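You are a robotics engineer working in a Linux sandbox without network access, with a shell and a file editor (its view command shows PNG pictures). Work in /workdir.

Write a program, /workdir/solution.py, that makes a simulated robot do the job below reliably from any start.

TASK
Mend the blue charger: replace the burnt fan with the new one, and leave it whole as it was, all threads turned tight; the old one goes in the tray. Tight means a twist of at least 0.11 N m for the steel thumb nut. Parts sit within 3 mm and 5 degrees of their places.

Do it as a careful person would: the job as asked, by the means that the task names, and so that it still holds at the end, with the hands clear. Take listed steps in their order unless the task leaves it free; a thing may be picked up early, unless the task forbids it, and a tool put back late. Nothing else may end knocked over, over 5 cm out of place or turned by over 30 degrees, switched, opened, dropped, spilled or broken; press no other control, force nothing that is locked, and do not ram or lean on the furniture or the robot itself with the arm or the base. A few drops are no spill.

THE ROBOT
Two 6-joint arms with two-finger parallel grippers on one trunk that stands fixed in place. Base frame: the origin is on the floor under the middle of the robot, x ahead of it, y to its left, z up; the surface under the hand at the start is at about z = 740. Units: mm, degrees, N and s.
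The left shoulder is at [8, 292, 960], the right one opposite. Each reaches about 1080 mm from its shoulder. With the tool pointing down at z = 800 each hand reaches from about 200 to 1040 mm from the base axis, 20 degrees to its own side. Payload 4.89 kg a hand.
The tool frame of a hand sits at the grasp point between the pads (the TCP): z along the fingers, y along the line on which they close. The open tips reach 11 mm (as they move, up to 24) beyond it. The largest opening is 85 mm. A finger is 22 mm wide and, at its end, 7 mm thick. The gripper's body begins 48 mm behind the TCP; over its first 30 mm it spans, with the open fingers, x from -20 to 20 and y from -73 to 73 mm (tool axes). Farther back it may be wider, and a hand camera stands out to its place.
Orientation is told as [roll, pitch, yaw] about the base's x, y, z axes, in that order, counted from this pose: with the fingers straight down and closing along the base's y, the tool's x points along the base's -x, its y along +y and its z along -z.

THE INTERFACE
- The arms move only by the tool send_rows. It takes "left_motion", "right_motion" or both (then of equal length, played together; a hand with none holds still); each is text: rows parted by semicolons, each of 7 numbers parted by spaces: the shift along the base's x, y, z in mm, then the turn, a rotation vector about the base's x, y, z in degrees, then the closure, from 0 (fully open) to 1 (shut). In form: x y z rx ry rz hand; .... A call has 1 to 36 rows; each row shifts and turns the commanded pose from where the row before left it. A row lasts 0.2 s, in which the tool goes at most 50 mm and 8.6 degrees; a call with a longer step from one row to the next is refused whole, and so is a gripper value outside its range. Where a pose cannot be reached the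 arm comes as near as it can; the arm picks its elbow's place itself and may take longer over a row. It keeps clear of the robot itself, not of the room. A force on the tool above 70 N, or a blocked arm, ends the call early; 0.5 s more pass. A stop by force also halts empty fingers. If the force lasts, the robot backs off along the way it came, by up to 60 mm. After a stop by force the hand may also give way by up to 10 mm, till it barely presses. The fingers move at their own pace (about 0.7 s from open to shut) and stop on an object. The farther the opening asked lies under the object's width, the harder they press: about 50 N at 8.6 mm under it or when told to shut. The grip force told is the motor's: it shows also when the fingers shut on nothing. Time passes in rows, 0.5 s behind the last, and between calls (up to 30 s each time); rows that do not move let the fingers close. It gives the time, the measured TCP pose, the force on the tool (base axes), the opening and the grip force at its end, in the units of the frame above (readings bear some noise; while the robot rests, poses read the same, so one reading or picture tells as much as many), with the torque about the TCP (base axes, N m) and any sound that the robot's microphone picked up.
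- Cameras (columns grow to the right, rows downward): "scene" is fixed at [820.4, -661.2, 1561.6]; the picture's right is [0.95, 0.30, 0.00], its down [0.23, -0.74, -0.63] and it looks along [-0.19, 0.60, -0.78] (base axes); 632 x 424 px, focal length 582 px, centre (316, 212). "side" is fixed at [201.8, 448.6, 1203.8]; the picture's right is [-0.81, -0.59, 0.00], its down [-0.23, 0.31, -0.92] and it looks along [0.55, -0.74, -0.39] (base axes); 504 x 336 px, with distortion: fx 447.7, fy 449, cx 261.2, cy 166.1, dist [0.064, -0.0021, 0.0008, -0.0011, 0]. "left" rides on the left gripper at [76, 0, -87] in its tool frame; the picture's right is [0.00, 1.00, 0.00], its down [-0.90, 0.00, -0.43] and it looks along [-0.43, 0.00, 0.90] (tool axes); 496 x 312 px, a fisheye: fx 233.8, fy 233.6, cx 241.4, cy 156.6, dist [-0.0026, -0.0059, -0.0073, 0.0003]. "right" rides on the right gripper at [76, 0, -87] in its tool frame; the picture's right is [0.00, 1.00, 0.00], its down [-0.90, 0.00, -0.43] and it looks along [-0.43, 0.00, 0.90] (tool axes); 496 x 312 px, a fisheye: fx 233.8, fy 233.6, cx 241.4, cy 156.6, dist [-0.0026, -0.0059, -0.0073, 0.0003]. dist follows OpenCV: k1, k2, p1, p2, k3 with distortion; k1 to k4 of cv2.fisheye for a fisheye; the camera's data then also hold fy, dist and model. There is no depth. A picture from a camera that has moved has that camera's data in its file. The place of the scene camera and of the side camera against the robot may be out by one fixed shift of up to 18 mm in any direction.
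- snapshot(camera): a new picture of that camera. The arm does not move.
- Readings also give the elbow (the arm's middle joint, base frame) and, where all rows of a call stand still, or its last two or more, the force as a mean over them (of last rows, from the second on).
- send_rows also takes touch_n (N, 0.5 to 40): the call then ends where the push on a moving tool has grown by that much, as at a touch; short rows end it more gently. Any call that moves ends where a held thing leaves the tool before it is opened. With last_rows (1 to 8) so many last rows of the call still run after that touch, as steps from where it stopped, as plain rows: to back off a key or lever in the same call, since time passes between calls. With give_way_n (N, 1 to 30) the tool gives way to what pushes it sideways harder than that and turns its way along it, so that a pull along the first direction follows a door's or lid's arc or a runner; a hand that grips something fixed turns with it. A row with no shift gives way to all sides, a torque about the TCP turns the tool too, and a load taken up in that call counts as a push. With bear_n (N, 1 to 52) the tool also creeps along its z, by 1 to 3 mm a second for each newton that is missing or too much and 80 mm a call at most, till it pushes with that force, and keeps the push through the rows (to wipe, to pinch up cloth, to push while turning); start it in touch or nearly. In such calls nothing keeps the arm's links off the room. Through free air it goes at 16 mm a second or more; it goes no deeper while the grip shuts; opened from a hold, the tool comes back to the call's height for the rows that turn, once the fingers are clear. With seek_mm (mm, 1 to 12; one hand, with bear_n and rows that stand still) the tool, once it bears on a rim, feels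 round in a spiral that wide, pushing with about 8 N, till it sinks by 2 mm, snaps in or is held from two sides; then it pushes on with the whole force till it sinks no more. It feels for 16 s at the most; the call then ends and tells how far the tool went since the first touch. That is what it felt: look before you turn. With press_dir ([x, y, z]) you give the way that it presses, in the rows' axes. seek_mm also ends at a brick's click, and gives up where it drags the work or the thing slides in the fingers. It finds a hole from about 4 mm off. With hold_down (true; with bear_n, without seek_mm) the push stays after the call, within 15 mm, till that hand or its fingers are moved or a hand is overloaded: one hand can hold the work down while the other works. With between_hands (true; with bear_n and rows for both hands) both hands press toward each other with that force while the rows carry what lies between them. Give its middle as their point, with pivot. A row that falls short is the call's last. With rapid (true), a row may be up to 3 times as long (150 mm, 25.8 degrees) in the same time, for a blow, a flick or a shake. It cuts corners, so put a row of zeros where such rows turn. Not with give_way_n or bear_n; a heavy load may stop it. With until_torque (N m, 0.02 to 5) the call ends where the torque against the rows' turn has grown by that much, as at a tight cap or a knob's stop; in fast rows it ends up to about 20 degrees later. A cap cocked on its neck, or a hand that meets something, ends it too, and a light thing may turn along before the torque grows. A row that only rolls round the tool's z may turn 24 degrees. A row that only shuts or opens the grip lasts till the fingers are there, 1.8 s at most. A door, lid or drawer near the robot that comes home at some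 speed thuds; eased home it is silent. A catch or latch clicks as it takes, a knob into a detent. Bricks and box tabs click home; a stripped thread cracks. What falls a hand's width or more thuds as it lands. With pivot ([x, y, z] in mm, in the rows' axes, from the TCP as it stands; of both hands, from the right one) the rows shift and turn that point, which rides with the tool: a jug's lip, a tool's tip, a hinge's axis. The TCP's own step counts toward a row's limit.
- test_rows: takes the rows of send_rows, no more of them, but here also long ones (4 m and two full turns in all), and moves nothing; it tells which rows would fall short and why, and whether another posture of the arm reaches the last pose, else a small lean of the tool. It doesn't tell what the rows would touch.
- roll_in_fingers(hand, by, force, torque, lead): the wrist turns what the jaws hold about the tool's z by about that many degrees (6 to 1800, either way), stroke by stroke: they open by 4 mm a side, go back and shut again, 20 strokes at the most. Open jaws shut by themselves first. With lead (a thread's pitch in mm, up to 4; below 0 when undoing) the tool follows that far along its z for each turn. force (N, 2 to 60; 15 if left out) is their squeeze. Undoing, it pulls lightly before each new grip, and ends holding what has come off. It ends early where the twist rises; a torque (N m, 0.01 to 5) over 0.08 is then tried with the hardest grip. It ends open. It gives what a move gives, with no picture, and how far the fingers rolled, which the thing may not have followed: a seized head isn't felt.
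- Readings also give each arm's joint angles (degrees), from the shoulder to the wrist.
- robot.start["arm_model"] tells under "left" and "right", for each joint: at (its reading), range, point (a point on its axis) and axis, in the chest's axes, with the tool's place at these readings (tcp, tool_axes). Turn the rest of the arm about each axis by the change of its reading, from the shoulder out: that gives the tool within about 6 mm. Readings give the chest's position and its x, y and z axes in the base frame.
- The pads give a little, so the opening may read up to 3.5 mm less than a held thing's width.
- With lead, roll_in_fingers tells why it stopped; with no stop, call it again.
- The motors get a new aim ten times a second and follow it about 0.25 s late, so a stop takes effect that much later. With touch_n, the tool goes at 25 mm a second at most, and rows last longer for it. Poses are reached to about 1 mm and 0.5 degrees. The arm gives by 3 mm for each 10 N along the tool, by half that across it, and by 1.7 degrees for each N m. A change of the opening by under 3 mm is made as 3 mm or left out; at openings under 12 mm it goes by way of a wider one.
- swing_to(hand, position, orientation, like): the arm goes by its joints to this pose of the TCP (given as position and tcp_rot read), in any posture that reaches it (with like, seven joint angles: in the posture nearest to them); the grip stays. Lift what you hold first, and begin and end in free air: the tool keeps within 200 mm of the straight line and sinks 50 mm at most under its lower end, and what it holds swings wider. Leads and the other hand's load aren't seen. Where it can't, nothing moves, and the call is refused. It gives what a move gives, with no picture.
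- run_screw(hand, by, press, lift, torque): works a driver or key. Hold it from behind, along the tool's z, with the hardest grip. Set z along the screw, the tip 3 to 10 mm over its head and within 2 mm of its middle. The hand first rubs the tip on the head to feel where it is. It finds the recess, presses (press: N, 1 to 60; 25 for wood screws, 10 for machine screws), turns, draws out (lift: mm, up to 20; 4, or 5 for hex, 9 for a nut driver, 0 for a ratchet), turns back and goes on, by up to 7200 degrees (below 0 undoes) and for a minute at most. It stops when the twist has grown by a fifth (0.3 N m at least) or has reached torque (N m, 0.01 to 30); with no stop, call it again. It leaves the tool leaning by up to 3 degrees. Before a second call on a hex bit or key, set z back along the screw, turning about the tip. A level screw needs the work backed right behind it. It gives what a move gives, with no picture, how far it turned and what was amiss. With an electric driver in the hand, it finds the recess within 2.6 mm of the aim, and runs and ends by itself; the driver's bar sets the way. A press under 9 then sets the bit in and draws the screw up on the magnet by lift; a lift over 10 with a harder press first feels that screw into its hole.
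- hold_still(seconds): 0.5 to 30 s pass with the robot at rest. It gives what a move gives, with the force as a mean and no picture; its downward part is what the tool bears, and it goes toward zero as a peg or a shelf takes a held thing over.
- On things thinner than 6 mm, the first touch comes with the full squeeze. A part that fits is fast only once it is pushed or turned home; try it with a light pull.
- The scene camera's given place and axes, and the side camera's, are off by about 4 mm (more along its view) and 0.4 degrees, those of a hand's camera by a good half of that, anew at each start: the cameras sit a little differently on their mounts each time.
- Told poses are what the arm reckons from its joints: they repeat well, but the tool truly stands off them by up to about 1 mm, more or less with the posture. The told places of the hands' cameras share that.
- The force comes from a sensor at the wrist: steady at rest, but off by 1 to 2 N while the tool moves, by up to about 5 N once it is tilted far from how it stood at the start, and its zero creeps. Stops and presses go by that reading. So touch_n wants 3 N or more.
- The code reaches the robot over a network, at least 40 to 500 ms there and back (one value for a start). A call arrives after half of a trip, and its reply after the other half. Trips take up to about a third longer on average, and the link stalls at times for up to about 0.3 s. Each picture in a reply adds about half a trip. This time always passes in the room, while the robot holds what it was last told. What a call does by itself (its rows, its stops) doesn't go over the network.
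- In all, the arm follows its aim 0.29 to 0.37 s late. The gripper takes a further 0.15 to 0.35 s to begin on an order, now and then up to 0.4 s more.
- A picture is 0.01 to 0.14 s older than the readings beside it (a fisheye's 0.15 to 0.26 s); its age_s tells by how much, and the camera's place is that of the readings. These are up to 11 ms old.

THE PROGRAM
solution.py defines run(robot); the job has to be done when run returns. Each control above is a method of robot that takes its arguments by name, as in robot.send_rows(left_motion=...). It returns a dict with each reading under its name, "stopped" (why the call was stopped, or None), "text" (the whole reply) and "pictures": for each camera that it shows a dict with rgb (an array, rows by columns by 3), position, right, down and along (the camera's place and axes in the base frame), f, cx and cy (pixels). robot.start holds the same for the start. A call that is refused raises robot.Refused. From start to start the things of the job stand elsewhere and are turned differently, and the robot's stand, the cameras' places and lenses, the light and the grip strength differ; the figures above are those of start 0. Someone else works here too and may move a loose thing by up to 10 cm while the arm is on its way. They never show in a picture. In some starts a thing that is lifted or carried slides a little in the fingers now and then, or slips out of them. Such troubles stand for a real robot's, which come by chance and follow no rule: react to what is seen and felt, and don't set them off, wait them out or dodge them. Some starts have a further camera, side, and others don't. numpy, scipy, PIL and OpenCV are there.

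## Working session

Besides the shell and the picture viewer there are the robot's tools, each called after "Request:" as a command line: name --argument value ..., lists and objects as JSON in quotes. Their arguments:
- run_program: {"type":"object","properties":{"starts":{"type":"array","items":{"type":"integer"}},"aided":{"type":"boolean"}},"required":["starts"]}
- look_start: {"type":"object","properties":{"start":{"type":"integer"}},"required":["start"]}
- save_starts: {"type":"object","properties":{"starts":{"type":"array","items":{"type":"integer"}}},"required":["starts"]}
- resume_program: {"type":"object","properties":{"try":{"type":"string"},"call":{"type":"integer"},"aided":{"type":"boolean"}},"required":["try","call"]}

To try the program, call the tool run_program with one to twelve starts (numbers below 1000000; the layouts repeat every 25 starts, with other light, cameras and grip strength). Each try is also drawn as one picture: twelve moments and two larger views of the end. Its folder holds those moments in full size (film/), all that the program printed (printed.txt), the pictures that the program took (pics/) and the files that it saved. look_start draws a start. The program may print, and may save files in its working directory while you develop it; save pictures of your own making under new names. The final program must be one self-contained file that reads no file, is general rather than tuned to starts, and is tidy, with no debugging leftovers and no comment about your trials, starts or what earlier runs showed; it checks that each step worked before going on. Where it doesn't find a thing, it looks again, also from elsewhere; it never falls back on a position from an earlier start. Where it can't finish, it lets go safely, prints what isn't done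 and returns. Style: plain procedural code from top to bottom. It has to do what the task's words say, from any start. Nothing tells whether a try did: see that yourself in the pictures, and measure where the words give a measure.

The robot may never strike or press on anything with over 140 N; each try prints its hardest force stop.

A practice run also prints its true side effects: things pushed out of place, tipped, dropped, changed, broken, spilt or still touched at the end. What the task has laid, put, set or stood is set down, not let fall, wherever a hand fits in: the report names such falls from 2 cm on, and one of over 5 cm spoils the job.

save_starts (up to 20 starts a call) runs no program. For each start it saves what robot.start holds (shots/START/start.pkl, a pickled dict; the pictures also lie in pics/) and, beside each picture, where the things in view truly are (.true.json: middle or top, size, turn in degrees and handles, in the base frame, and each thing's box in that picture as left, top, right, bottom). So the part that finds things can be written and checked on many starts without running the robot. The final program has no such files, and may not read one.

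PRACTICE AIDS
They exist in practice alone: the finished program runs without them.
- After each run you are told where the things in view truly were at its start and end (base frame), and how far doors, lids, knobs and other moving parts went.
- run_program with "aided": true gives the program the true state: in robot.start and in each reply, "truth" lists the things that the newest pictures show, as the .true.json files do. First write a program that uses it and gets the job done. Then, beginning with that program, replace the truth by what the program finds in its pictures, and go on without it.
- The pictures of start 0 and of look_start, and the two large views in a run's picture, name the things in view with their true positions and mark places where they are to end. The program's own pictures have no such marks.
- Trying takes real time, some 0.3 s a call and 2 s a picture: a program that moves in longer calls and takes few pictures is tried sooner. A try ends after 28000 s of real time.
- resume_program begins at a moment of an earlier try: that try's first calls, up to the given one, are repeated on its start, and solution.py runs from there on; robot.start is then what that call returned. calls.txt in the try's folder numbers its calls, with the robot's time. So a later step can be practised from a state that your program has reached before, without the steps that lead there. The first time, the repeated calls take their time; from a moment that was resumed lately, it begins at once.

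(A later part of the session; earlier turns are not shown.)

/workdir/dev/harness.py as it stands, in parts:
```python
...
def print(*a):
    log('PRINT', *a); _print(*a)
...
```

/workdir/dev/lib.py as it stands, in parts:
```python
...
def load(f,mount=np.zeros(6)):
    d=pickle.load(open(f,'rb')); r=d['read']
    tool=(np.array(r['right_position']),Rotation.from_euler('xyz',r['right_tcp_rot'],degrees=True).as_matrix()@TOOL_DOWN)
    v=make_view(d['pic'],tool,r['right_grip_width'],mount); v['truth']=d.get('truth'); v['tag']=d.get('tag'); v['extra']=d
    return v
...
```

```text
truly, at the start (base frame, mm): blue charger middle [852.0, -175.0, 795.0], turned -28.0 degrees; new fan middle [738.0, -353.0, 754.0], turned 158.0 degrees; white dust filter middle [852.0, -175.0, 828.0], turned -28.0 degrees; grey finger guard middle [852.0, -175.0, 837.0], turned -28.0 degrees; steel thumb nut middle [818.0, -185.0, 848.0], turned -28.0 degrees; steel thumb nut middle [886.0, -165.0, 848.0], turned -28.0 degrees; burnt fan middle [856.0, -177.0, 810.0], turned -28.0 degrees; tray top [760.0, -10.0, 746.0], turned -90.0 degrees; brown return box right front ear middle [657.0, 200.0, 741.0], turned to -0.0 degrees (shut 90.0, open 0.0); brown return box inner wall middle [613.0, 300.0, 741.0], turned to 0.0 degrees (shut 90.0, open 0.0); brown return box wall top middle [635.0, 300.0, 741.0], turned to -0.0 degrees (shut 90.0, open 0.0); brown return box front wall middle [657.0, 300.0, 741.0], turned to -0.0 degrees (shut 90.0, open 0.0); brown return box right side middle [726.0, 200.0, 741.0], turned to 0.0 degrees (shut 90.0, open 0.0); silver finned converter middle [744.0, 111.0, 752.0], turned 3.0 degrees; brown return box middle [726.0, 300.0, 741.0], turned -90.0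 degrees
truly, at the end (base frame, mm): blue charger middle [851.0, -175.0, 795.0], turned -28.0 degrees; new fan middle [855.0, -177.0, 810.0], turned -28.0 degrees; white dust filter middle [851.0, -175.0, 828.0], turned -28.0 degrees; grey finger guard middle [851.0, -175.0, 837.0], turned -28.0 degrees; steel thumb nut middle [818.0, -185.0, 848.0], turned 105.0 degrees; steel thumb nut middle [885.0, -164.0, 848.0], turned 105.0 degrees; burnt fan middle [760.0, -9.0, 758.0], turned -90.0 degrees; tray top [760.0, -10.0, 746.0], turned -90.0 degrees; tray middle [760.0, -10.0, 754.0], turned -90.0 degrees; silver finned converter middle [744.0, 111.0, 752.0], turned 3.0 degrees; brown return box right back ear middle [793.0, 200.0, 741.0], turned to 0.0 degrees (shut 90.0, open 0.0); brown return box right lid wing middle [859.0, 210.0, 741.0], turned to 0.0 degrees (shut 90.0, open 0.0); brown return box right side middle [726.0, 200.0, 741.0], turned to 0.0 degrees (shut 90.0, open 0.0); brown return box right front ear middle [657.0, 200.0, 741.0], turned to -0.0 degrees (shut 90.0, open 0.0); fan leaflet middle [1102.0, -187.0, 874.0], turned -99.0 degrees; brown return box back wall middle [794.0, 300.0, 741.0], turned to 0.0 degrees (shut 90.0, open 0.0)
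truly, parts that move: brown return box right front ear turns from 90 (shut) to 0 (open) degrees: -0 at the start, -0 to -0 on the way, -0 at the end; brown return box inner wall turns from 90 (shut) to 0 (open) degrees: 0 at the start, 0 to 0 on the way, 0 at the end; brown return box wall top turns from 90 (shut) to 0 (open) degrees: -0 at the start, -0 to -0 on the way, -0 at the end; brown return box front wall turns from 90 (shut) to 0 (open) degrees: -0 at the start, -0 to -0 on the way, -0 at the end; brown return box right side turns from 90 (shut) to 0 (open) degrees: 0 at the start, 0 to 0 on the way, 0 at the end; brown return box left front ear turns from 90 (shut) to 0 (open) degrees: -0 at the start, -0 to -0 on the way, -0 at the end; brown return box left side turns from 90 (shut) to 0 (open) degrees: 0 at the start, 0 to 0 on the way, 0 at the end; brown return box right back ear turns from 90 (shut) to 0 (open) degrees: 0 at the start, 0 to 0 on the way, 0 at the end
Mishap: the new fan has moved.
Done: the new fan is in, both nuts are tight and the burnt fan is in the tray.

start 605: the program ran to its end; ended at 730 s after 380 calls; force stops 0; side effects: none; picture: runs/049_start605/film.png
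truly, at the start (base frame, mm): blue charger middle [847.0, -6.0, 795.0], turned -78.0 degrees; new fan middle [684.0, 21.0, 754.0], turned -132.0 degrees; white dust filter middle [847.0, -6.0, 828.0], turned -78.0 degrees; grey finger guard middle [847.0, -6.0, 837.0], turned -78.0 degrees; steel thumb nut middle [817.0, 13.0, 848.0], turned -78.0 degrees; steel thumb nut middle [877.0, -25.0, 848.0], turned -78.0 degrees; burnt fan middle [848.0, -11.0, 810.0], turned -78.0 degrees; tray top [810.0, 190.0, 746.0], turned -90.0 degrees; brown return box right front ear middle [707.0, 400.0, 741.0], turned to -0.0 degrees (shut 90.0, open 0.0); silver finned converter middle [794.0, 310.0, 752.0], turned 3.0 degrees; tray middle [810.0, 190.0, 754.0], turned -90.0 degrees; brown return box right side middle [776.0, 399.0, 741.0], turned to 0.0 degrees (shut 90.0, open 0.0); brown return box inner wall middle [663.0, 500.0, 741.0], turned to 0.0 degrees (shut 90.0, open 0.0); brown return box wall top middle [685.0, 500.0, 741.0], turned to -0.0 degrees (shut 90.0, open 0.0); brown return box front wall middle [708.0, 500.0, 741.0], turned to -0.0 degrees (shut 90.0, open 0.0)
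truly, at the end (base frame, mm): blue charger middle [847.0, -6.0, 795.0], turned -78.0 degrees; new fan middle [849.0, -10.0, 810.0], turned -78.0 degrees; white dust filter middle [848.0, -6.0, 828.0], turned -77.0 degrees; grey finger guard middle [847.0, -6.0, 837.0], turned -77.0 degrees; steel thumb nut middle [818.0, 13.0, 848.0], turned -152.0 degrees; steel thumb nut middle [877.0, -26.0, 848.0], turned 174.0 degrees; burnt fan middle [806.0, 186.0, 758.0], turned -90.0 degrees; tray top [809.0, 190.0, 746.0], turned -90.0 degrees; tray middle [809.0, 190.0, 754.0], turned -90.0 degrees; silver finned converter middle [794.0, 310.0, 752.0], turned 3.0 degrees; fan leaflet middle [1066.0, 34.0, 874.0], turned -87.0 degrees; brown return box right side middle [776.0, 399.0, 741.0], turned to 0.0 degrees (shut 90.0, open 0.0); brown return box right back ear middle [843.0, 400.0, 741.0], turned to 0.0 degrees (shut 90.0, open 0.0); brown return box right front ear middle [707.0, 400.0, 741.0], turned to -0.0 degrees (shut 90.0, open 0.0); brown return box right lid wing middle [909.0, 410.0, 741.0], turned to 0.0 degrees (shut 90.0, open 0.0); brown return box inner wall middle [663.0, 500.0, 741.0], turned to 0.0 degrees (shut 90.0, open 0.0)
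truly, parts that move: brown return box right front ear turns from 90 (shut) to 0 (open) degrees: -0 at the start, -0 to -0 on the way, -0 at the end; brown return box right side turns from 90 (shut) to 0 (open) degrees: 0 at the start, 0 to 0 on the way, 0 at the end; brown return box inner wall turns from 90 (shut) to 0 (open) degrees: 0 at the start, 0 to 0 on the way, 0 at the end; brown return box wall top turns from 90 (shut) to 0 (open) degrees: -0 at the start, -0 to -0 on the way, -0 at the end; brown return box front wall turns from 90 (shut) to 0 (open) degrees: -0 at the start, -0 to -0 on the way, -0 at the end; brown return box left front ear turns from 90 (shut) to 0 (open) degrees: -0 at the start, -0 to -0 on the way, -0 at the end; brown return box right back ear turns from 90 (shut) to 0 (open) degrees: 0 at the start, 0 to 0 on the way, 0 at the end; brown return box right lid wing turns from 90 (shut) to 0 (open) degrees: 0 at the start, 0 to 0 on the way, 0 at the end
Done: the new fan is in, both nuts are tight and the burnt fan is in the tray.

start 606: the program ran to its end; ended at 729 s after 372 calls; force stops 0; side effects: none; picture: runs/049_start606/film.png
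truly, at the start (base frame, mm): blue charger middle [723.0, -79.0, 795.0], turned -124.0 degrees; new fan middle [900.0, -73.0, 754.0], turned 110.0 degrees; white dust filter middle [723.0, -79.0, 828.0], turned -124.0 degrees; grey finger guard middle [723.0, -79.0, 837.0], turned -124.0 degrees; steel thumb nut middle [717.0, -44.0, 848.0], turned -124.0 degrees; steel thumb nut middle [730.0, -114.0, 848.0], turned -124.0 degrees; burnt fan middle [721.0, -83.0, 810.0], turned -124.0 degrees; tray top [809.0, 90.0, 746.0], turned -90.0 degrees; brown return box right front ear middle [706.0, 300.0, 741.0], turned to -0.0 degrees (shut 90.0, open 0.0); brown return box wall top middle [685.0, 400.0, 741.0], turned to -0.0 degrees (shut 90.0, open 0.0); brown return box inner wall middle [663.0, 400.0, 741.0], turned to 0.0 degrees (shut 90.0, open 0.0); brown return box front wall middle [707.0, 400.0, 741.0], turned to -0.0 degrees (shut 90.0, open 0.0); brown return box right side middle [776.0, 300.0, 741.0], turned to 0.0 degrees (shut 90.0, open 0.0); silver finned converter middle [794.0, 211.0, 752.0], turned 3.0 degrees; brown return box middle [776.0, 400.0, 741.0], turned -90.0 degrees; brown return box right back ear middle [843.0, 300.0, 741.0], turned to 0.0 degrees (shut 90.0, open 0.0)
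truly, at the end (base frame, mm): blue charger middle [723.0, -79.0, 795.0], turned -124.0 degrees; new fan middle [721.0, -82.0, 810.0], turned -124.0 degrees; white dust filter middle [724.0, -79.0, 828.0], turned -124.0 degrees; grey finger guard middle [724.0, -79.0, 837.0], turned -124.0 degrees; steel thumb nut middle [717.0, -44.0, 848.0], turned 1.0 degrees; steel thumb nut middle [730.0, -114.0, 848.0], turned 143.0 degrees; burnt fan middle [810.0, 90.0, 758.0], turned -90.0 degrees; tray top [809.0, 90.0, 746.0], turned -90.0 degrees; tray middle [809.0, 90.0, 754.0], turned -90.0 degrees; silver finned converter middle [794.0, 211.0, 752.0], turned 3.0 degrees; fan leaflet middle [1061.0, -88.0, 874.0], turned -88.0 degrees; brown return box right side middle [776.0, 300.0, 741.0], turned to 0.0 degrees (shut 90.0, open 0.0); brown return box right back ear middle [843.0, 300.0, 741.0], turned to 0.0 degrees (shut 90.0, open 0.0); brown return box right front ear middle [706.0, 300.0, 741.0], turned to -0.0 degrees (shut 90.0, open 0.0); brown return box right lid wing middle [909.0, 310.0, 741.0], turned to 0.0 degrees (shut 90.0, open 0.0); brown return box inner wall middle [663.0, 400.0, 741.0], turned to 0.0 degrees (shut 90.0, open 0.0)
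truly, parts that move: brown return box right front ear turns from 90 (shut) to 0 (open) degrees: -0 at the start, -0 to -0 on the way, -0 at the end; brown return box wall top turns from 90 (shut) to 0 (open) degrees: -0 at the start, -0 to -0 on the way, -0 at the end; brown return box inner wall turns from 90 (shut) to 0 (open) degrees: 0 at the start, 0 to 0 on the way, 0 at the end; brown return box front wall turns from 90 (shut) to 0 (open) degrees: -0 at the start, -0 to -0 on the way, -0 at the end; brown return box right side turns from 90 (shut) to 0 (open) degrees: 0 at the start, 0 to 0 on the way, 0 at the end; brown return box right back ear turns from 90 (shut) to 0 (open) degrees: 0 at the start, 0 to 0 on the way, 0 at the end; brown return box left front ear turns from 90 (shut) to 0 (open) degrees: -0 at the start, -0 to -0 on the way, -0 at the end; brown return box right lid wing turns from 90 (shut) to 0 (open) degrees: 0 at the start, 0 to 0 on the way, 0 at the end
Done: the new fan is in, both nuts are tight and the burnt fan is in the tray.

start 607: the program ran to its end; ended at 1369 s after 711 calls; force stops 0; side effects: none; picture: runs/049_start607/film.png
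truly, at the start (base frame, mm): blue charger middle [592.0, -107.0, 795.0], turned -97.0 degrees; new fan middle [741.0, -92.0, 754.0], turned 103.0 degrees; white dust filter middle [592.0, -107.0, 828.0], turned -97.0 degrees; grey finger guard middle [592.0, -107.0, 837.0], turned -97.0 degrees; steel thumb nut middle [570.0, -79.0, 848.0], turned -97.0 degrees; steel thumb nut middle [614.0, -135.0, 848.0], turned -97.0 degrees; burnt fan middle [591.0, -111.0, 810.0], turned -97.0 degrees; tray top [660.0, 90.0, 746.0], turned -90.0 degrees; tray middle [660.0, 90.0, 754.0], turned -90.0 degrees; silver finned converter middle [644.0, 210.0, 752.0], turned 3.0 degrees; brown return box right front ear middle [557.0, 300.0, 741.0], turned to -0.0 degrees (shut 90.0, open 0.0); brown return box right side middle [626.0, 299.0, 741.0], turned to 0.0 degrees (shut 90.0, open 0.0); brown return box right back ear middle [693.0, 300.0, 741.0], turned to 0.0 degrees (shut 90.0, open 0.0); brown return box right lid wing middle [759.0, 310.0, 741.0], turned to 0.0 degrees (shut 90.0, open 0.0)
truly, at the end (base frame, mm): blue charger middle [593.0, -106.0, 795.0], turned -98.0 degrees; new fan middle [593.0, -110.0, 810.0], turned -98.0 degrees; white dust filter middle [594.0, -106.0, 828.0], turned -98.0 degrees; grey finger guard middle [594.0, -106.0, 837.0], turned -98.0 degrees; steel thumb nut middle [572.0, -78.0, 848.0], turned 82.0 degrees; steel thumb nut middle [614.0, -134.0, 848.0], turned 140.0 degrees; burnt fan middle [660.0, 90.0, 758.0], turned -90.0 degrees; tray top [660.0, 90.0, 746.0], turned -90.0 degrees; tray middle [660.0, 90.0, 754.0], turned -90.0 degrees; silver finned converter middle [644.0, 210.0, 752.0], turned 3.0 degrees; fan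 leaflet middle [916.0, -93.0, 874.0], turned -95.0 degrees; brown return box inner wall middle [513.0, 400.0, 741.0], turned to 0.0 degrees (shut 90.0, open 0.0); brown return box left front ear middle [557.0, 500.0, 741.0], turned to -0.0 degrees (shut 90.0, open 0.0); brown return box wall top middle [535.0, 400.0, 741.0], turned to -0.0 degrees (shut 90.0, open 0.0); brown return box front wall middle [558.0, 400.0, 741.0], turned to -0.0 degrees (shut 90.0, open 0.0); brown return box right side middle [626.0, 299.0, 741.0], turned to 0.0 degrees (shut 90.0, open 0.0)
truly, parts that move: brown return box right front ear turns from 90 (shut) to 0 (open) degrees: -0 at the start, -0 to -0 on the way, -0 at the end; brown return box right side turns from 90 (shut) to 0 (open) degrees: 0 at the start, 0 to 0 on the way, 0 at the end; brown return box right back ear turns from 90 (shut) to 0 (open) degrees: 0 at the start, 0 to 0 on the way, 0 at the end; brown return box right lid wing turns from 90 (shut) to 0 (open) degrees: 0 at the start, 0 to 0 on the way, 0 at the end; brown return box inner wall turns from 90 (shut) to 0 (open) degrees: 0 at the start, 0 to 0 on the way, 0 at the end; brown return box left front ear turns from 90 (shut) to 0 (open) degrees: -0 at the start, -0 to -0 on the way, -0 at the end; brown return box wall top turns from 90 (shut) to 0 (open) degrees: -0 at the start, -0 to -0 on the way, -0 at the end; brown return box front wall turns from 90 (shut) to 0 (open) degrees: -0 at the start, -0 to -0 on the way, -0 at the end
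Mishap: the new fan slipped out of the fingers.
Mishap: the nut 1 did not find its stud.
Mishap: the fingers met something beside the nut 1.
Done: the new fan is in, both nuts are tight and the burnt fan is in the tray.

start 608: the program ran to its end; ended at 746 s after 396 calls; force stops 0; side effects: none; picture: runs/049_start608/film.png
truly, at the start (base frame, mm): blue charger middle [814.0, -48.0, 795.0], turned -103.0 degrees; new fan middle [637.0, 1.0, 754.0], turned -144.0 degrees; white dust filter middle [814.0, -48.0, 828.0], turned -103.0 degrees; grey finger guard middle [814.0, -48.0, 837.0], turned -103.0 degrees; steel thumb nut middle [795.0, -18.0, 848.0], turned -103.0 degrees; steel thumb nut middle [833.0, -78.0, 848.0], turned -103.0 degrees; burnt fan middle [813.0, -53.0, 810.0], turned -103.0 degrees; tray top [710.0, 140.0, 746.0], turned -90.0 degrees; silver finned converter middle [694.0, 260.0, 752.0], turned 3.0 degrees; brown return box right front ear middle [607.0, 350.0, 741.0], turned to -0.0 degrees (shut 90.0, open 0.0); tray middle [710.0, 140.0, 754.0], turned -90.0 degrees; brown return box right side middle [676.0, 349.0, 741.0], turned to 0.0 degrees (shut 90.0, open 0.0); brown return box inner wall middle [563.0, 450.0, 741.0], turned to 0.0 degrees (shut 90.0, open 0.0); brown return box wall top middle [585.0, 450.0, 741.0], turned to -0.0 degrees (shut 90.0, open 0.0); brown return box front wall middle [608.0, 450.0, 741.0], turned to -0.0 degrees (shut 90.0, open 0.0); brown return box right back ear middle [743.0, 350.0, 741.0], turned to 0.0 degrees (shut 90.0, open 0.0)
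truly, at the end (base frame, mm): blue charger middle [813.0, -49.0, 795.0], turned -103.0 degrees; new fan middle [812.0, -53.0, 810.0], turned -103.0 degrees; white dust filter middle [813.0, -49.0, 828.0], turned -103.0 degrees; grey finger guard middle [813.0, -49.0, 837.0], turned -103.0 degrees; steel thumb nut middle [795.0, -19.0, 848.0], turned -4.0 degrees; steel thumb nut middle [832.0, -79.0, 848.0], turned -10.0 degrees; burnt fan middle [710.0, 140.0, 758.0], turned -90.0 degrees; tray top [710.0, 140.0, 746.0], turned -90.0 degrees; tray middle [710.0, 140.0, 754.0], turned -90.0 degrees; silver finned converter middle [694.0, 260.0, 752.0], turned 3.0 degrees; brown return box inner wall middle [563.0, 450.0, 741.0], turned to 0.0 degrees (shut 90.0, open 0.0); brown return box wall top middle [585.0, 450.0, 741.0], turned to -0.0 degrees (shut 90.0, open 0.0); brown return box right side middle [676.0, 349.0, 741.0], turned to 0.0 degrees (shut 90.0, open 0.0); brown return box right back ear middle [743.0, 350.0, 741.0], turned to 0.0 degrees (shut 90.0, open 0.0); brown return box front wall middle [608.0, 450.0, 741.0], turned to -0.0 degrees (shut 90.0, open 0.0); brown return box right front ear middle [607.0, 350.0, 741.0], turned to -0.0 degrees (shut 90.0, open 0.0)
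truly, parts that move: brown return box right front ear turns from 90 (shut) to 0 (open) degrees: -0 at the start, -0 to -0 on the way, -0 at the end; brown return box right side turns from 90 (shut) to 0 (open) degrees: 0 at the start, 0 to 0 on the way, 0 at the end; brown return box inner wall turns from 90 (shut) to 0 (open) degrees: 0 at the start, 0 to 0 on the way, 0 at the end; brown return box wall top turns from 90 (shut) to 0 (open) degrees: -0 at the start, -0 to -0 on the way, -0 at the end; brown return box front wall turns from 90 (shut) to 0 (open) degrees: -0 at the start, -0 to -0 on the way, -0 at the end; brown return box right back ear turns from 90 (shut) to 0 (open) degrees: 0 at the start, 0 to 0 on the way, 0 at the end; brown return box left front ear turns from 90 (shut) to 0 (open) degrees: -0 at the start, -0 to -0 on the way, -0 at the end; brown return box left side turns from 90 (shut) to 0 (open) degrees: 0 at the start, 0 to 0 on the way, 0 at the end
Done: the new fan is in, both nuts are tight and the burnt fan is in the tray.

start 609: the program ran to its end; ended at 754 s after 386 calls; force stops 0; side effects: none; picture: runs/049_start609/film.png
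truly, at the start (base frame, mm): blue charger middle [824.0, -26.0, 795.0], turned -48.0 degrees; new fan middle [582.0, -191.0, 754.0], turned 3.0 degrees; white dust filter middle [824.0, -26.0, 828.0], turned -48.0 degrees; grey finger guard middle [824.0, -26.0, 837.0], turned -48.0 degrees; steel thumb nut middle [789.0, -25.0, 848.0], turned -48.0 degrees; steel thumb nut middle [859.0, -28.0, 848.0], turned -48.0 degrees; burnt fan middle [827.0, -30.0, 810.0], turned -48.0 degrees; tray top [619.0, 41.0, 746.0], turned -10.0 degrees; silver finned converter middle [694.0, 310.0, 752.0], turned 3.0 degrees; brown return box right side middle [676.0, 399.0, 741.0], turned to 0.0 degrees (shut 90.0, open 0.0); brown return box right back ear middle [743.0, 400.0, 741.0], turned to 0.0 degrees (shut 90.0, open 0.0); brown return box right front ear middle [607.0, 400.0, 741.0], turned to -0.0 degrees (shut 90.0, open 0.0); tray middle [619.0, 41.0, 754.0], turned -10.0 degrees; brown return box right lid wing middle [809.0, 410.0, 741.0], turned to 0.0 degrees (shut 90.0, open 0.0); brown return box middle [676.0, 500.0, 741.0], turned -90.0 degrees; brown return box back wall middle [744.0, 500.0, 741.0], turned to 0.0 degrees (shut 90.0, open 0.0)
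truly, at the end (base frame, mm): blue charger middle [822.0, -27.0, 795.0], turned -47.0 degrees; new fan middle [826.0, -30.0, 810.0], turned -47.0 degrees; white dust filter middle [822.0, -27.0, 828.0], turned -47.0 degrees; grey finger guard middle [822.0, -27.0, 837.0], turned -47.0 degrees; steel thumb nut middle [787.0, -26.0, 848.0], turned 55.0 degrees; steel thumb nut middle [858.0, -28.0, 848.0], turned -155.0 degrees; burnt fan middle [619.0, 41.0, 758.0], turned -11.0 degrees; tray top [619.0, 41.0, 746.0], turned -10.0 degrees; tray middle [619.0, 41.0, 754.0], turned -10.0 degrees; brown return box inner wall middle [563.0, 500.0, 741.0], turned to 0.0 degrees (shut 90.0, open 0.0); brown return box wall top middle [585.0, 500.0, 741.0], turned to -0.0 degrees (shut 90.0, open 0.0); silver finned converter middle [694.0, 310.0, 752.0], turned 3.0 degrees; brown return box front wall middle [608.0, 500.0, 741.0], turned to -0.0 degrees (shut 90.0, open 0.0); brown return box right front ear middle [607.0, 400.0, 741.0], turned to -0.0 degrees (shut 90.0, open 0.0); brown return box left front ear middle [607.0, 600.0, 741.0], turned to -0.0 degrees (shut 90.0, open 0.0); brown return box middle [676.0, 500.0, 741.0], turned -90.0 degrees
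truly, parts that move: brown return box right side turns from 90 (shut) to 0 (open) degrees: 0 at the start, 0 to 0 on the way, 0 at the end; brown return box right back ear turns from 90 (shut) to 0 (open) degrees: 0 at the start, 0 to 0 on the way, 0 at the end; brown return box right front ear turns from 90 (shut) to 0 (open) degrees: -0 at the start, -0 to -0 on the way, -0 at the end; brown return box right lid wing turns from 90 (shut) to 0 (open) degrees: 0 at the start, 0 to 0 on the way, 0 at the end; brown return box back wall turns from 90 (shut) to 0 (open) degrees: 0 at the start, 0 to 0 on the way, 0 at the end; brown return box inner wall turns from 90 (shut) to 0 (open) degrees: 0 at the start, 0 to 0 on the way, 0 at the end; brown return box wall top turns from 90 (shut) to 0 (open) degrees: -0 at the start, -0 to -0 on the way, -0 at the end; brown return box front wall turns from 90 (shut) to 0 (open) degrees: -0 at the start, -0 to -0 on the way, -0 at the end
Done: the new fan is in, both nuts are tight and the burnt fan is in the tray.

start 610: the program ran to its end; ended at 797 s after 390 calls; force stops 0; side effects: none; picture: runs/049_start610/film.png
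truly, at the start (base frame, mm): blue charger middle [781.0, -80.0, 795.0], turned -137.0 degrees; new fan middle [594.0, -83.0, 754.0], turned -164.0 degrees; white dust filter middle [781.0, -80.0, 828.0], turned -137.0 degrees; grey finger guard middle [781.0, -80.0, 837.0], turned -137.0 degrees; steel thumb nut middle [782.0, -45.0, 848.0], turned -137.0 degrees; steel thumb nut middle [780.0, -116.0, 848.0], turned -137.0 degrees; burnt fan middle [778.0, -83.0, 810.0], turned -137.0 degrees; tray top [710.0, 140.0, 746.0], turned -90.0 degrees; silver finned converter middle [694.0, 260.0, 752.0], turned 3.0 degrees; brown return box right front ear middle [607.0, 350.0, 741.0], turned to -0.0 degrees (shut 90.0, open 0.0); tray middle [710.0, 140.0, 754.0], turned -90.0 degrees; brown return box right side middle [676.0, 349.0, 741.0], turned to 0.0 degrees (shut 90.0, open 0.0); brown return box right back ear middle [743.0, 350.0, 741.0], turned to 0.0 degrees (shut 90.0, open 0.0); brown return box front wall middle [608.0, 450.0, 741.0], turned to -0.0 degrees (shut 90.0, open 0.0); brown return box wall top middle [585.0, 450.0, 741.0], turned to -0.0 degrees (shut 90.0, open 0.0); brown return box inner wall middle [563.0, 450.0, 741.0], turned to 0.0 degrees (shut 90.0, open 0.0)
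truly, at the end (base frame, mm): blue charger middle [781.0, -81.0, 795.0], turned -137.0 degrees; new fan middle [778.0, -83.0, 810.0], turned -137.0 degrees; white dust filter middle [781.0, -80.0, 828.0], turned -137.0 degrees; grey finger guard middle [781.0, -80.0, 837.0], turned -137.0 degrees; steel thumb nut middle [782.0, -45.0, 848.0], turned -36.0 degrees; steel thumb nut middle [780.0, -116.0, 848.0], turned -42.0 degrees; burnt fan middle [709.0, 140.0, 758.0], turned -90.0 degrees; tray top [709.0, 140.0, 746.0], turned -90.0 degrees; tray middle [709.0, 140.0, 754.0], turned -90.0 degrees; silver finned converter middle [694.0, 260.0, 752.0], turned 3.0 degrees; brown return box inner wall middle [563.0, 450.0, 741.0], turned to 0.0 degrees (shut 90.0, open 0.0); brown return box wall top middle [585.0, 450.0, 741.0], turned to -0.0 degrees (shut 90.0, open 0.0); brown return box right side middle [676.0, 349.0, 741.0], turned to 0.0 degrees (shut 90.0, open 0.0); brown return box right back ear middle [743.0, 350.0, 741.0], turned to 0.0 degrees (shut 90.0, open 0.0); brown return box front wall middle [608.0, 450.0, 741.0], turned to -0.0 degrees (shut 90.0, open 0.0); brown return box left front ear middle [607.0, 550.0, 741.0], turned to -0.0 degrees (shut 90.0, open 0.0)
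truly, parts that move: brown return box right front ear turns from 90 (shut) to 0 (open) degrees: -0 at the start, -0 to -0 on the way, -0 at the end; brown return box right side turns from 90 (shut) to 0 (open) degrees: 0 at the start, 0 to 0 on the way, 0 at the end; brown return box right back ear turns from 90 (shut) to 0 (open) degrees: 0 at the start, 0 to 0 on the way, 0 at the end; brown return box front wall turns from 90 (shut) to 0 (open) degrees: -0 at the start, -0 to -0 on the way, -0 at the end; brown return box wall top turns from 90 (shut) to 0 (open) degrees: -0 at the start, -0 to -0 on the way, -0 at the end; brown return box inner wall turns from 90 (shut) to 0 (open) degrees: 0 at the start, 0 to 0 on the way, 0 at the end; brown return box left front ear turns from 90 (shut) to 0 (open) degrees: -0 at the start, -0 to -0 on the way, -0 at the end; brown return box left side turns from 90 (shut) to 0 (open) degrees: 0 at the start, 0 to 0 on the way, 0 at the end
Done: the new fan is in, both nuts are tight and the burnt fan is in the tray.

start 611: the program ran to its end; ended at 775 s after 360 calls; force stops 0; side effects: none; picture: runs/049_start611/film.png
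truly, at the start (base frame, mm): blue charger middle [849.0, -62.0, 795.0], turned -118.0 degrees; new fan middle [909.0, -224.0, 754.0], turned 82.0 degrees; white dust filter middle [849.0, -62.0, 828.0], turned -118.0 degrees; grey finger guard middle [849.0, -62.0, 837.0], turned -118.0 degrees; steel thumb nut middle [838.0, -28.0, 848.0], turned -118.0 degrees; steel thumb nut middle [859.0, -95.0, 848.0], turned -118.0 degrees; burnt fan middle [846.0, -66.0, 810.0], turned -118.0 degrees; tray top [860.0, 140.0, 746.0], turned -90.0 degrees; brown return box right front ear middle [757.0, 350.0, 741.0], turned to -0.0 degrees (shut 90.0, open 0.0); brown return box inner wall middle [713.0, 450.0, 741.0], turned to 0.0 degrees (shut 90.0, open 0.0); brown return box wall top middle [735.0, 450.0, 741.0], turned to -0.0 degrees (shut 90.0, open 0.0); brown return box front wall middle [758.0, 450.0, 741.0], turned to -0.0 degrees (shut 90.0, open 0.0)
truly, at the end (base frame, mm): blue charger middle [848.0, -62.0, 795.0], turned -118.0 degrees; new fan middle [846.0, -66.0, 810.0], turned -118.0 degrees; white dust filter middle [848.0, -62.0, 828.0], turned -118.0 degrees; grey finger guard middle [848.0, -62.0, 837.0], turned -118.0 degrees; steel thumb nut middle [838.0, -28.0, 848.0], turned -14.0 degrees; steel thumb nut middle [859.0, -96.0, 848.0], turned 16.0 degrees; burnt fan middle [841.0, 140.0, 758.0], turned -90.0 degrees; tray top [852.0, 140.0, 746.0], turned -90.0 degrees; tray middle [852.0, 140.0, 754.0], turned -90.0 degrees; silver finned converter middle [844.0, 260.0, 752.0], turned 3.0 degrees; brown return box right side middle [826.0, 349.0, 741.0], turned to 0.0 degrees (shut 90.0, open 0.0); brown return box right back ear middle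 [893.0, 350.0, 741.0], turned to 0.0 degrees (shut 90.0, open 0.0); brown return box right front ear middle [757.0, 350.0, 741.0], turned to -0.0 degrees (shut 90.0, open 0.0); brown return box right lid wing middle [959.0, 360.0, 741.0], turned to 0.0 degrees (shut 90.0, open 0.0); fan leaflet middle [1208.0, -37.0, 874.0], turned -91.0 degrees; brown return box inner wall middle [713.0, 450.0, 741.0], turned to 0.0 degrees (shut 90.0, open 0.0)
truly, parts that move: brown return box right front ear turns from 90 (shut) to 0 (open) degrees: -0 at the start, -0 to -0 on the way, -0 at the end; brown return box inner wall turns from 90 (shut) to 0 (open) degrees: 0 at the start, 0 to 0 on the way, 0 at the end; brown return box wall top turns from 90 (shut) to 0 (open) degrees: -0 at the start, -0 to -0 on the way, -0 at the end; brown return box front wall turns from 90 (shut) to 0 (open) degrees: -0 at the start, -0 to -0 on the way, -0 at the end; brown return box right side turns from 90 (shut) to 0 (open) degrees: 0 at the start, 0 to 0 on the way, 0 at the end; brown return box right back ear turns from 90 (shut) to 0 (open) degrees: 0 at the start, 0 to 0 on the way, 0 at the end; brown return box right lid wing turns from 90 (shut) to 0 (open) degrees: 0 at the start, 0 to 0 on the way, 0 at the end; brown return box back wall turns from 90 (shut) to 0 (open) degrees: 0 at the start, 0 to 0 on the way, 0 at the end
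Done: the new fan is in, both nuts are tight and the burnt fan is in the tray.

start 612: the program ran to its end; ended at 805 s after 376 calls; force stops 0; side effects: none; picture: runs/049_start612/film.png
truly, at the start (base frame, mm): blue charger middle [823.0, -129.0, 795.0], turned -93.0 degrees; new fan middle [636.0, 14.0, 754.0], turned 82.0 degrees; white dust filter middle [823.0, -129.0, 828.0], turned -93.0 degrees; grey finger guard middle [823.0, -129.0, 837.0], turned -93.0 degrees; steel thumb nut middle [799.0, -103.0, 848.0], turned -93.0 degrees; steel thumb nut middle [846.0, -156.0, 848.0], turned -93.0 degrees; burnt fan middle [822.0, -134.0, 810.0], turned -93.0 degrees; tray top [759.0, 140.0, 746.0], turned -90.0 degrees; silver finned converter middle [744.0, 261.0, 752.0], turned 3.0 degrees; tray middle [759.0, 140.0, 754.0], turned -90.0 degrees; brown return box right front ear middle [656.0, 350.0, 741.0], turned to -0.0 degrees (shut 90.0, open 0.0)
truly, at the end (base frame, mm): blue charger middle [822.0, -129.0, 795.0], turned -93.0 degrees; new fan middle [823.0, -134.0, 810.0], turned -93.0 degrees; white dust filter middle [823.0, -129.0, 828.0], turned -92.0 degrees; grey finger guard middle [823.0, -129.0, 837.0], turned -93.0 degrees; steel thumb nut middle [799.0, -103.0, 848.0], turned 5.0 degrees; steel thumb nut middle [846.0, -155.0, 848.0], turned 161.0 degrees; burnt fan middle [759.0, 140.0, 758.0], turned -90.0 degrees; tray top [759.0, 140.0, 746.0], turned -90.0 degrees; tray middle [759.0, 140.0, 754.0], turned -90.0 degrees; silver finned converter middle [744.0, 261.0, 752.0], turned 3.0 degrees; fan leaflet middle [1048.0, -3.0, 874.0], turned -89.0 degrees; brown return box right side middle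 [726.0, 350.0, 741.0], turned to 0.0 degrees (shut 90.0, open 0.0); brown return box right back ear middle [793.0, 350.0, 741.0], turned to 0.0 degrees (shut 90.0, open 0.0); brown return box inner wall middle [613.0, 450.0, 741.0], turned to 0.0 degrees (shut 90.0, open 0.0); brown return box right front ear middle [656.0, 350.0, 741.0], turned to -0.0 degrees (shut 90.0, open 0.0); brown return box right lid wing middle [859.0, 360.0, 741.0], turned to 0.0 degrees (shut 90.0, open 0.0)
truly, parts that move: brown return box right front ear turns from 90 (shut) to 0 (open) degrees: -0 at the start, -0 to -0 on the way, -0 at the end; brown return box inner wall turns from 90 (shut) to 0 (open) degrees: 0 at the start, 0 to 0 on the way, 0 at the end; brown return box wall top turns from 90 (shut) to 0 (open) degrees: -0 at the start, -0 to -0 on the way, -0 at the end; brown return box front wall turns from 90 (shut) to 0 (open) degrees: -0 at the start, -0 to -0 on the way, -0 at the end; brown return box left front ear turns from 90 (shut) to 0 (open) degrees: -0 at the start, -0 to -0 on the way, -0 at the end; brown return box left side turns from 90 (shut) to 0 (open) degrees: 0 at the start, 0 to 0 on the way, 0 at the end; brown return box right side turns from 90 (shut) to 0 (open) degrees: 0 at the start, 0 to 0 on the way, 0 at the end; brown return box right back ear turns from 90 (shut) to 0 (open) degrees: 0 at the start, 0 to 0 on the way, 0 at the end
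Done: the new fan is in, both nuts are tight and the burnt fan is in the tray.
```

View /workdir/runs/049_start607/film.png

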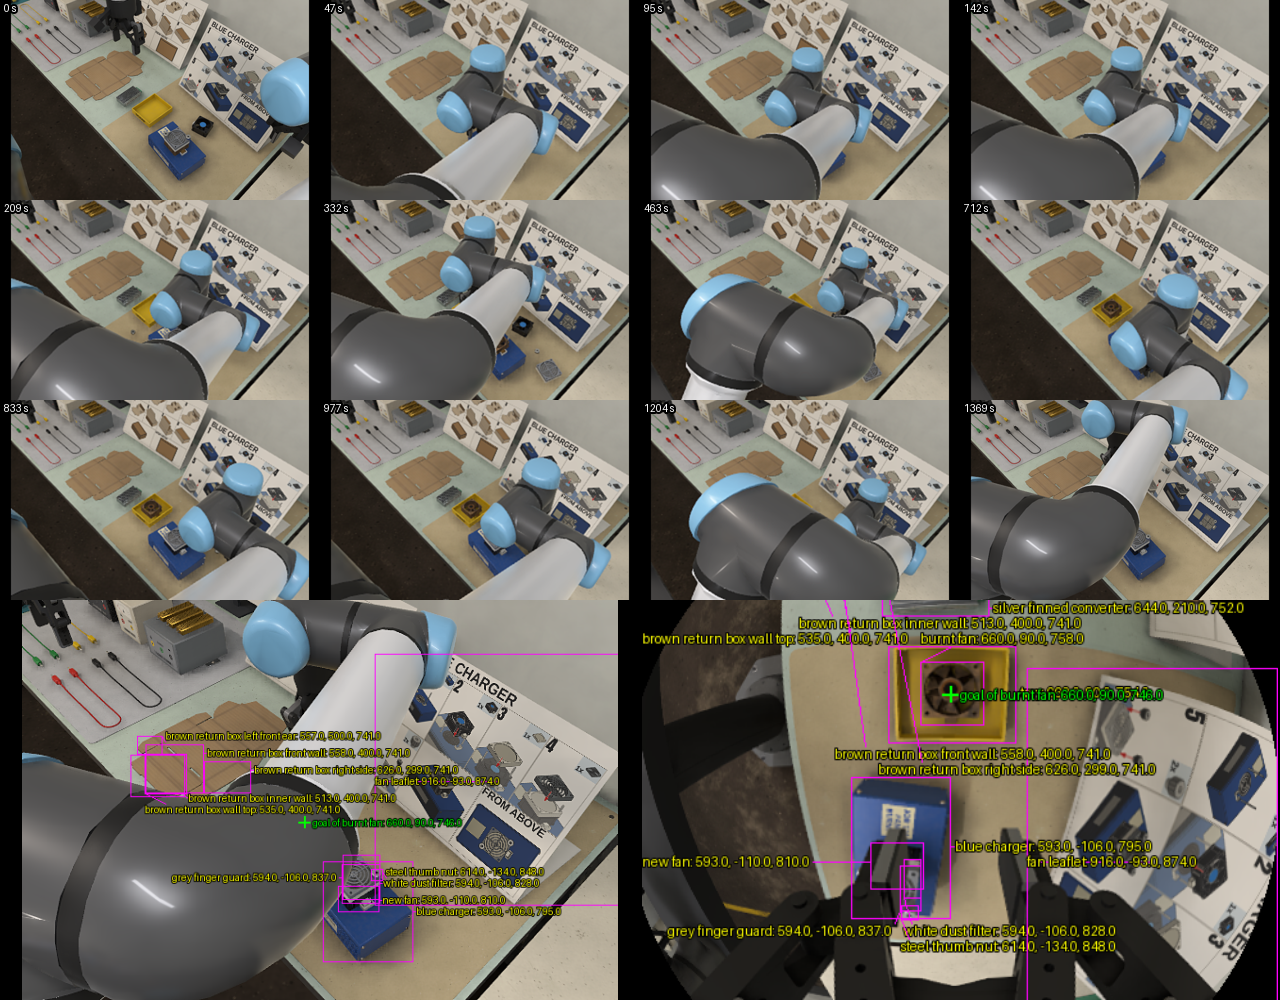

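View /workdir/runs/049_start611/film.png

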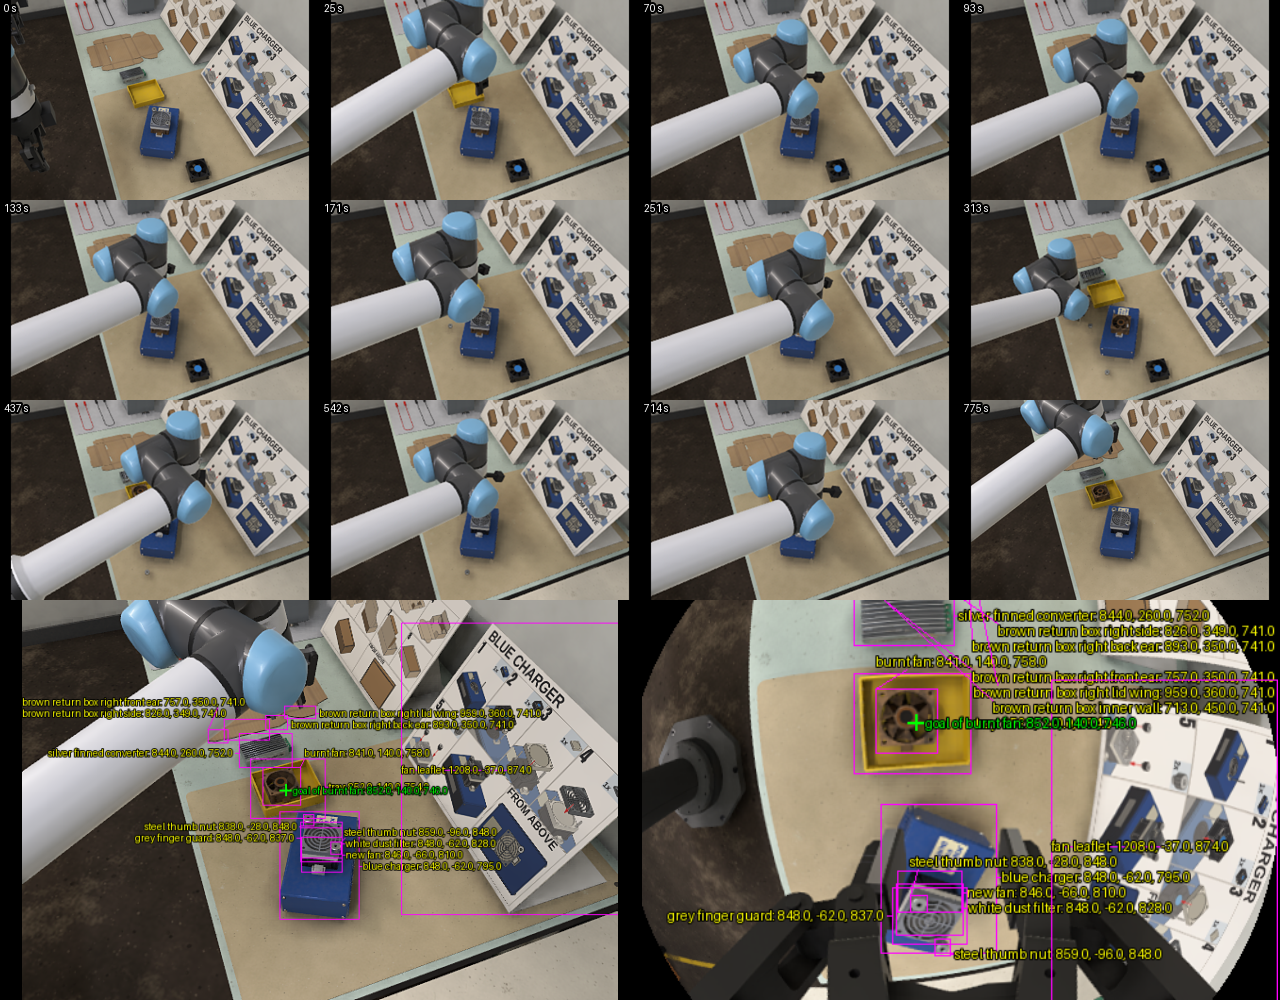

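```bash
cd /workdir/runs/049_start607; ls; ls pics | wc -l; cat printed.txt | cut -c1-200; head -5 calls.txt | cut -c1-200; cat /workdir/dev/harness.py; cat /workdir/dev/lib.py
```

```text
calls.txt
film
film.png
pics
printed.txt
solution.py
312
Mishap: the new fan slipped out of the fingers.
Mishap: the nut 1 did not find its stud.
Mishap: the fingers met something beside the nut 1.
Done: the new fan is in, both nuts are tight and the burnt fan is in the tray.
1 2.8 s send_rows
2 5.3 s send_rows
3 5.6 s snapshot
4 7.8 s send_rows
5 8.2 s snapshot

# ---- development harness
import pickle, sys
_n = [0]
_look = look
def look(robot):
    view = _look(robot)
    _n[0] += 1
    pickle.dump(dict(pic=view['picture'], read={k: v for k, v in state['reply'].items() if k not in ('pictures', 'truth', 'arm_model')}, truth=state['reply'].get('truth'),
                     state={k: v for k, v in state.items() if k not in ('reply', 'bare', 'area')}, maps={k: np.packbits(state[k]) for k in ('bare', 'area') if k in state}),
                open('%03d_%s.pkl' % (_n[0], sys._getframe(1).f_code.co_name), 'wb'))
    return view
def fmt(x):
    if isinstance(x, tuple) and len(x) == 2 and hasattr(x[0], 'shape'): return '(%.1f %.1f %.1f | %.1f)' % (*x[0], yaw_of(x))
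    if isinstance(x, float): return '%.2f' % x
    return str(x)
_calls = [0]
_note = note
def note(reply):
    _calls[0] += 1
    if reply.get('sound') or (reply.get('stopped') and 'changed' not in reply['stopped'] and 'torque grew' not in reply['stopped']):
        state['reply'] = reply
        log('!!', reply.get('sound'), (reply.get('stopped') or '')[:200], reply['right_position'], reply['right_force'], reply['right_grip_width'])
    return _note(reply)
def log(*a):
    with open('log.txt', 'a') as f:
        f.write('%4.0fs c%d p%d %s\n' % (state['reply']['clock'], _calls[0] - 1 + _n[0], _n[0], ' '.join(fmt(x) for x in a)))
_print = print
def print(*a):
    log('PRINT', *a); _print(*a)
np.set_printoptions(precision=2, suppress=True, linewidth=200)
import pickle,glob,os
_d=os.path.dirname(os.path.abspath(__file__))
for f in ['p1_head.py','p2_motion.py','p3_vision.py','p4_find.py','p4b_stray.py','p5_job.py']:
    if os.path.exists(_d+'/'+f): exec(compile(open(_d+'/'+f).read(),f,'exec'))
np.set_printoptions(precision=2,suppress=True,linewidth=200)
def load(f,mount=np.zeros(6)):
    d=pickle.load(open(f,'rb')); r=d['read']
    tool=(np.array(r['right_position']),Rotation.from_euler('xyz',r['right_tcp_rot'],degrees=True).as_matrix()@TOOL_DOWN)
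    v=make_view(d['pic'],tool,r['right_grip_width'],mount); v['truth']=d.get('truth'); v['tag']=d.get('tag'); v['extra']=d
    return v
def draw(view,items,sc=3,box=None):
    im=cv2.resize((255*(view['rgb'][...,::-1]/255)**0.75).astype(np.uint8),None,fx=sc,fy=sc,interpolation=cv2.INTER_CUBIC)
    for model,pose,boxes in items:
        m=match_edges(view,model,pose,2,boxes)
        if not len(m[0]): continue
        e=misses(view,pose,m); uv=project(view,place(pose,m[0][:,:3]))
        for u,x,s in zip(uv,e,m[3]):
            cv2.circle(im,tuple(int(round(t)) for t in (u+0.5)*sc-0.5),1,(0,255,0) if abs(x)<0.8 and s>2 else (0,0,255),-1)
    if box: im=im[box[1]*sc:box[3]*sc,box[0]*sc:box[2]*sc]
    return np.ascontiguousarray(im)
def sheet(ims,cols,out='/workdir/v/a.png'):
    ims=list(ims)
    while len(ims)%cols: ims.append(ims[0]*0)
    cv2.imwrite(out,np.vstack([np.hstack(ims[k:k+cols]) for k in range(0,len(ims),cols)]))
LOG=[]
def fmt(x):
    if isinstance(x,tuple) and len(x)==2 and hasattr(x[0],'shape'): return '(%.1f %.1f %.1f | %.1f)'%(*x[0],yaw_of(x))
    if isinstance(x,float): return '%.2f'%x
    return str(x)
def log(*a): LOG.append(a)
def last(): return ' '.join(fmt(x) for x in LOG[-1])
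state.update(astray=set(),done=[],tried=[],held=None,things={},stack=['old fan','filter','guard'],nuts=['nut 1','nut 2'],shoulder=np.array([60.,-420,960]))
def restore(f,mount=None):
    """load a picture saved by the job harness, with the state of that moment"""
    d=pickle.load(open(f,'rb')); state.update(d['state']); state['reply']=d['read']
    for k,m in d['maps'].items(): state[k]=np.unpackbits(m)[:361*361].reshape(361,361).astype(bool)
    v=load(f,state['mount'] if mount is None else mount)
    if state['held']:
        low, high = BOXES[kind(state['held'])]
        v['boxes'].append((compose(state['hand'], state['grip']), np.subtract(low, (4, 1, 5)), np.add(high, (4, 1, 1))))
    return v
def pic(run,start,n): return glob.glob('/workdir/runs/%03d_start%d/%03d_*.pkl'%(run,start,n))[0]
```

```bash
cd /workdir/runs/049_start611; python3 - <<'E'
import json,glob
for f in sorted(glob.glob('pics/*right.json')):
    d=json.load(open(f))
    if d['position'][1]>20: print(f,[round(x) for x in d['position']],[round(x,2) for x in d['along']])
E
ls /workdir/runs | grep -E 'start(511|536|311|211|411|111|136|161)$'; cat /workdir/dev/sumrun.sh
```

```text
pics/014_right.json [834, 22, 986] [-0.1, -0.42, -0.9]
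pics/086_right.json [693, 45, 991] [0.38, -0.2, -0.9]
pics/091_right.json [693, 45, 853] [0.39, -0.2, -0.9]
pics/160_right.json [681, 25, 991] [0.22, 0.37, -0.9]
pics/165_right.json [681, 25, 847] [0.22, 0.37, -0.9]
pics/181_right.json [862, 134, 1007] [-0.35, 0.06, -0.94]
pics/183_right.json [863, 134, 1007] [-0.35, 0.06, -0.93]
pics/185_right.json [826, 54, 976] [0.18, 0.56, -0.81]
pics/190_right.json [828, 57, 853] [0.15, 0.54, -0.83]
pics/194_right.json [863, 135, 1007] [-0.35, 0.05, -0.94]
pics/196_right.json [862, 139, 1008] [-0.34, 0.06, -0.94]
pics/227_right.json [656, 130, 885] [0.37, -0.22, -0.9]
pics/260_right.json [693, 45, 887] [0.38, -0.2, -0.9]
pics/406_right.json [837, 156, 1006] [0.14, -0.35, -0.93]
pics/408_right.json [830, 161, 1006] [0.12, -0.36, -0.93]
019_start211
020_start211
021_start211
022_start211
025_start211
034_start311
040_start411
042_start411
043_start511
047_start536
#!/bin/bash
# usage: sumrun.sh 034 : mishaps, seeks, sounds and slides of a run
for d in /workdir/runs/$1_start*; do echo "== $(basename $d) $(tail -1 $d/log.txt | cut -c1-60)"; grep -E 'Mishap|Stopped|!!|located|fetch|firm False|tighten False|lookout| search ' $d/log.txt | cut -c1-${2:-130};
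grep -E ' grip (old fan|new fan|cover|guard|filter|nut)' $d/log.txt | sed -E 's/.*grip ([a-z 12]+) \(([^ ]+) [^ ]+ ([^ ]+) .*\) ([^ ]+) .*/\1 \2 \3 \4/' | awk '{z=$(NF-1); n=($1=="nut")?25.5:(($2=="fan")?22:19); if (-z>n+2.2 || $NF>1) printf "slid[%s] ", $0} END {print ""}' | grep slid; done
```

```bash
cd /workdir/runs/049_start611; python3 - <<'E'
import cv2,numpy as np
ims=[cv2.resize(cv2.imread('pics/%03d_right.png'%n),None,fx=1.5,fy=1.5) for n in (183,185,190,194)]
cv2.imwrite('/workdir/v/a.png',np.vstack([np.hstack(ims[:2]),np.hstack(ims[2:])]))
E
sed -n 178,197p calls.txt; grep -n -iE "tray|old fan" ../047_start536/log.txt | cut -c1-200 | head -30; cat pics/190_right.json
```

```text
178 405.7 s send_rows
179 408.8 s send_rows
180 409.0 s snapshot
181 410.8 s send_rows
182 412.3 s send_rows
183 413.6 s send_rows
184 413.8 s snapshot
185 415.2 s send_rows
186 418.3 s send_rows
187 420.0 s send_rows
188 420.2 s snapshot
189 421.7 s send_rows
190 423.0 s send_rows
191 424.3 s send_rows
192 425.5 s send_rows
193 426.8 s send_rows
194 428.1 s send_rows
195 430.9 s send_rows
196 433.3 s send_rows
197 435.2 s send_rows
2:   6s c5 p2 survey tray (862.5 135.0 742.0 | 90.0) 0.50
40: 308s c137 p22 NEXT old fan None set()
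42: 310s c139 p23 stack old fan (848.4 -61.0 798.0 | -118.2) 1.00
44: 330s c150 p24 NEXT old fan old fan set()
45: 334s c152 p25 measure tray (859.1 140.6 742.0 | 90.1) 0.96 1.00
46: 338s c154 p26 grip old fan (-0.6 0.7 -22.2 | 0.4) 0.00 1.00 1.00
47: 348s c158 p27 grip old fan (-0.7 0.3 -22.1 | 0.4) 0.00 1.00 1.00
48: 348s c158 p27 down old fan True (858.6 144.2 756.2 | -89.0) 745.82
49: 355s c162 p28 measure tray (859.2 140.0 742.0 | 90.0) 0.94 1.00
50: 357s c164 p29 measure old fan (858.5 146.0 746.0 | -90.9) 0.92 0.95
140: 931s c476 p69 measure tray (859.8 141.1 742.0 | 90.1) 0.94 1.00
141: 932s c478 p70 measure old fan (858.1 145.5 746.0 | -90.9) 0.92 0.94
142: 932s c478 p70 PRINT Done: the new fan is in, both nuts are tight and the burnt fan is in the tray.
{"position": [827.7, 56.6, 853.3], "right": [-0.9843, 0.0097, -0.1762], "down": [-0.0864, 0.8443, 0.5287], "along": [0.154, 0.5357, -0.8303], "f": 233.8, "cx": 241.4, "cy": 156.6, "fy": 233.6, "dist": [-0.0026, -0.0059, -0.0073, 0.0003], "model": "fisheye", "age_s": 0.173}
```

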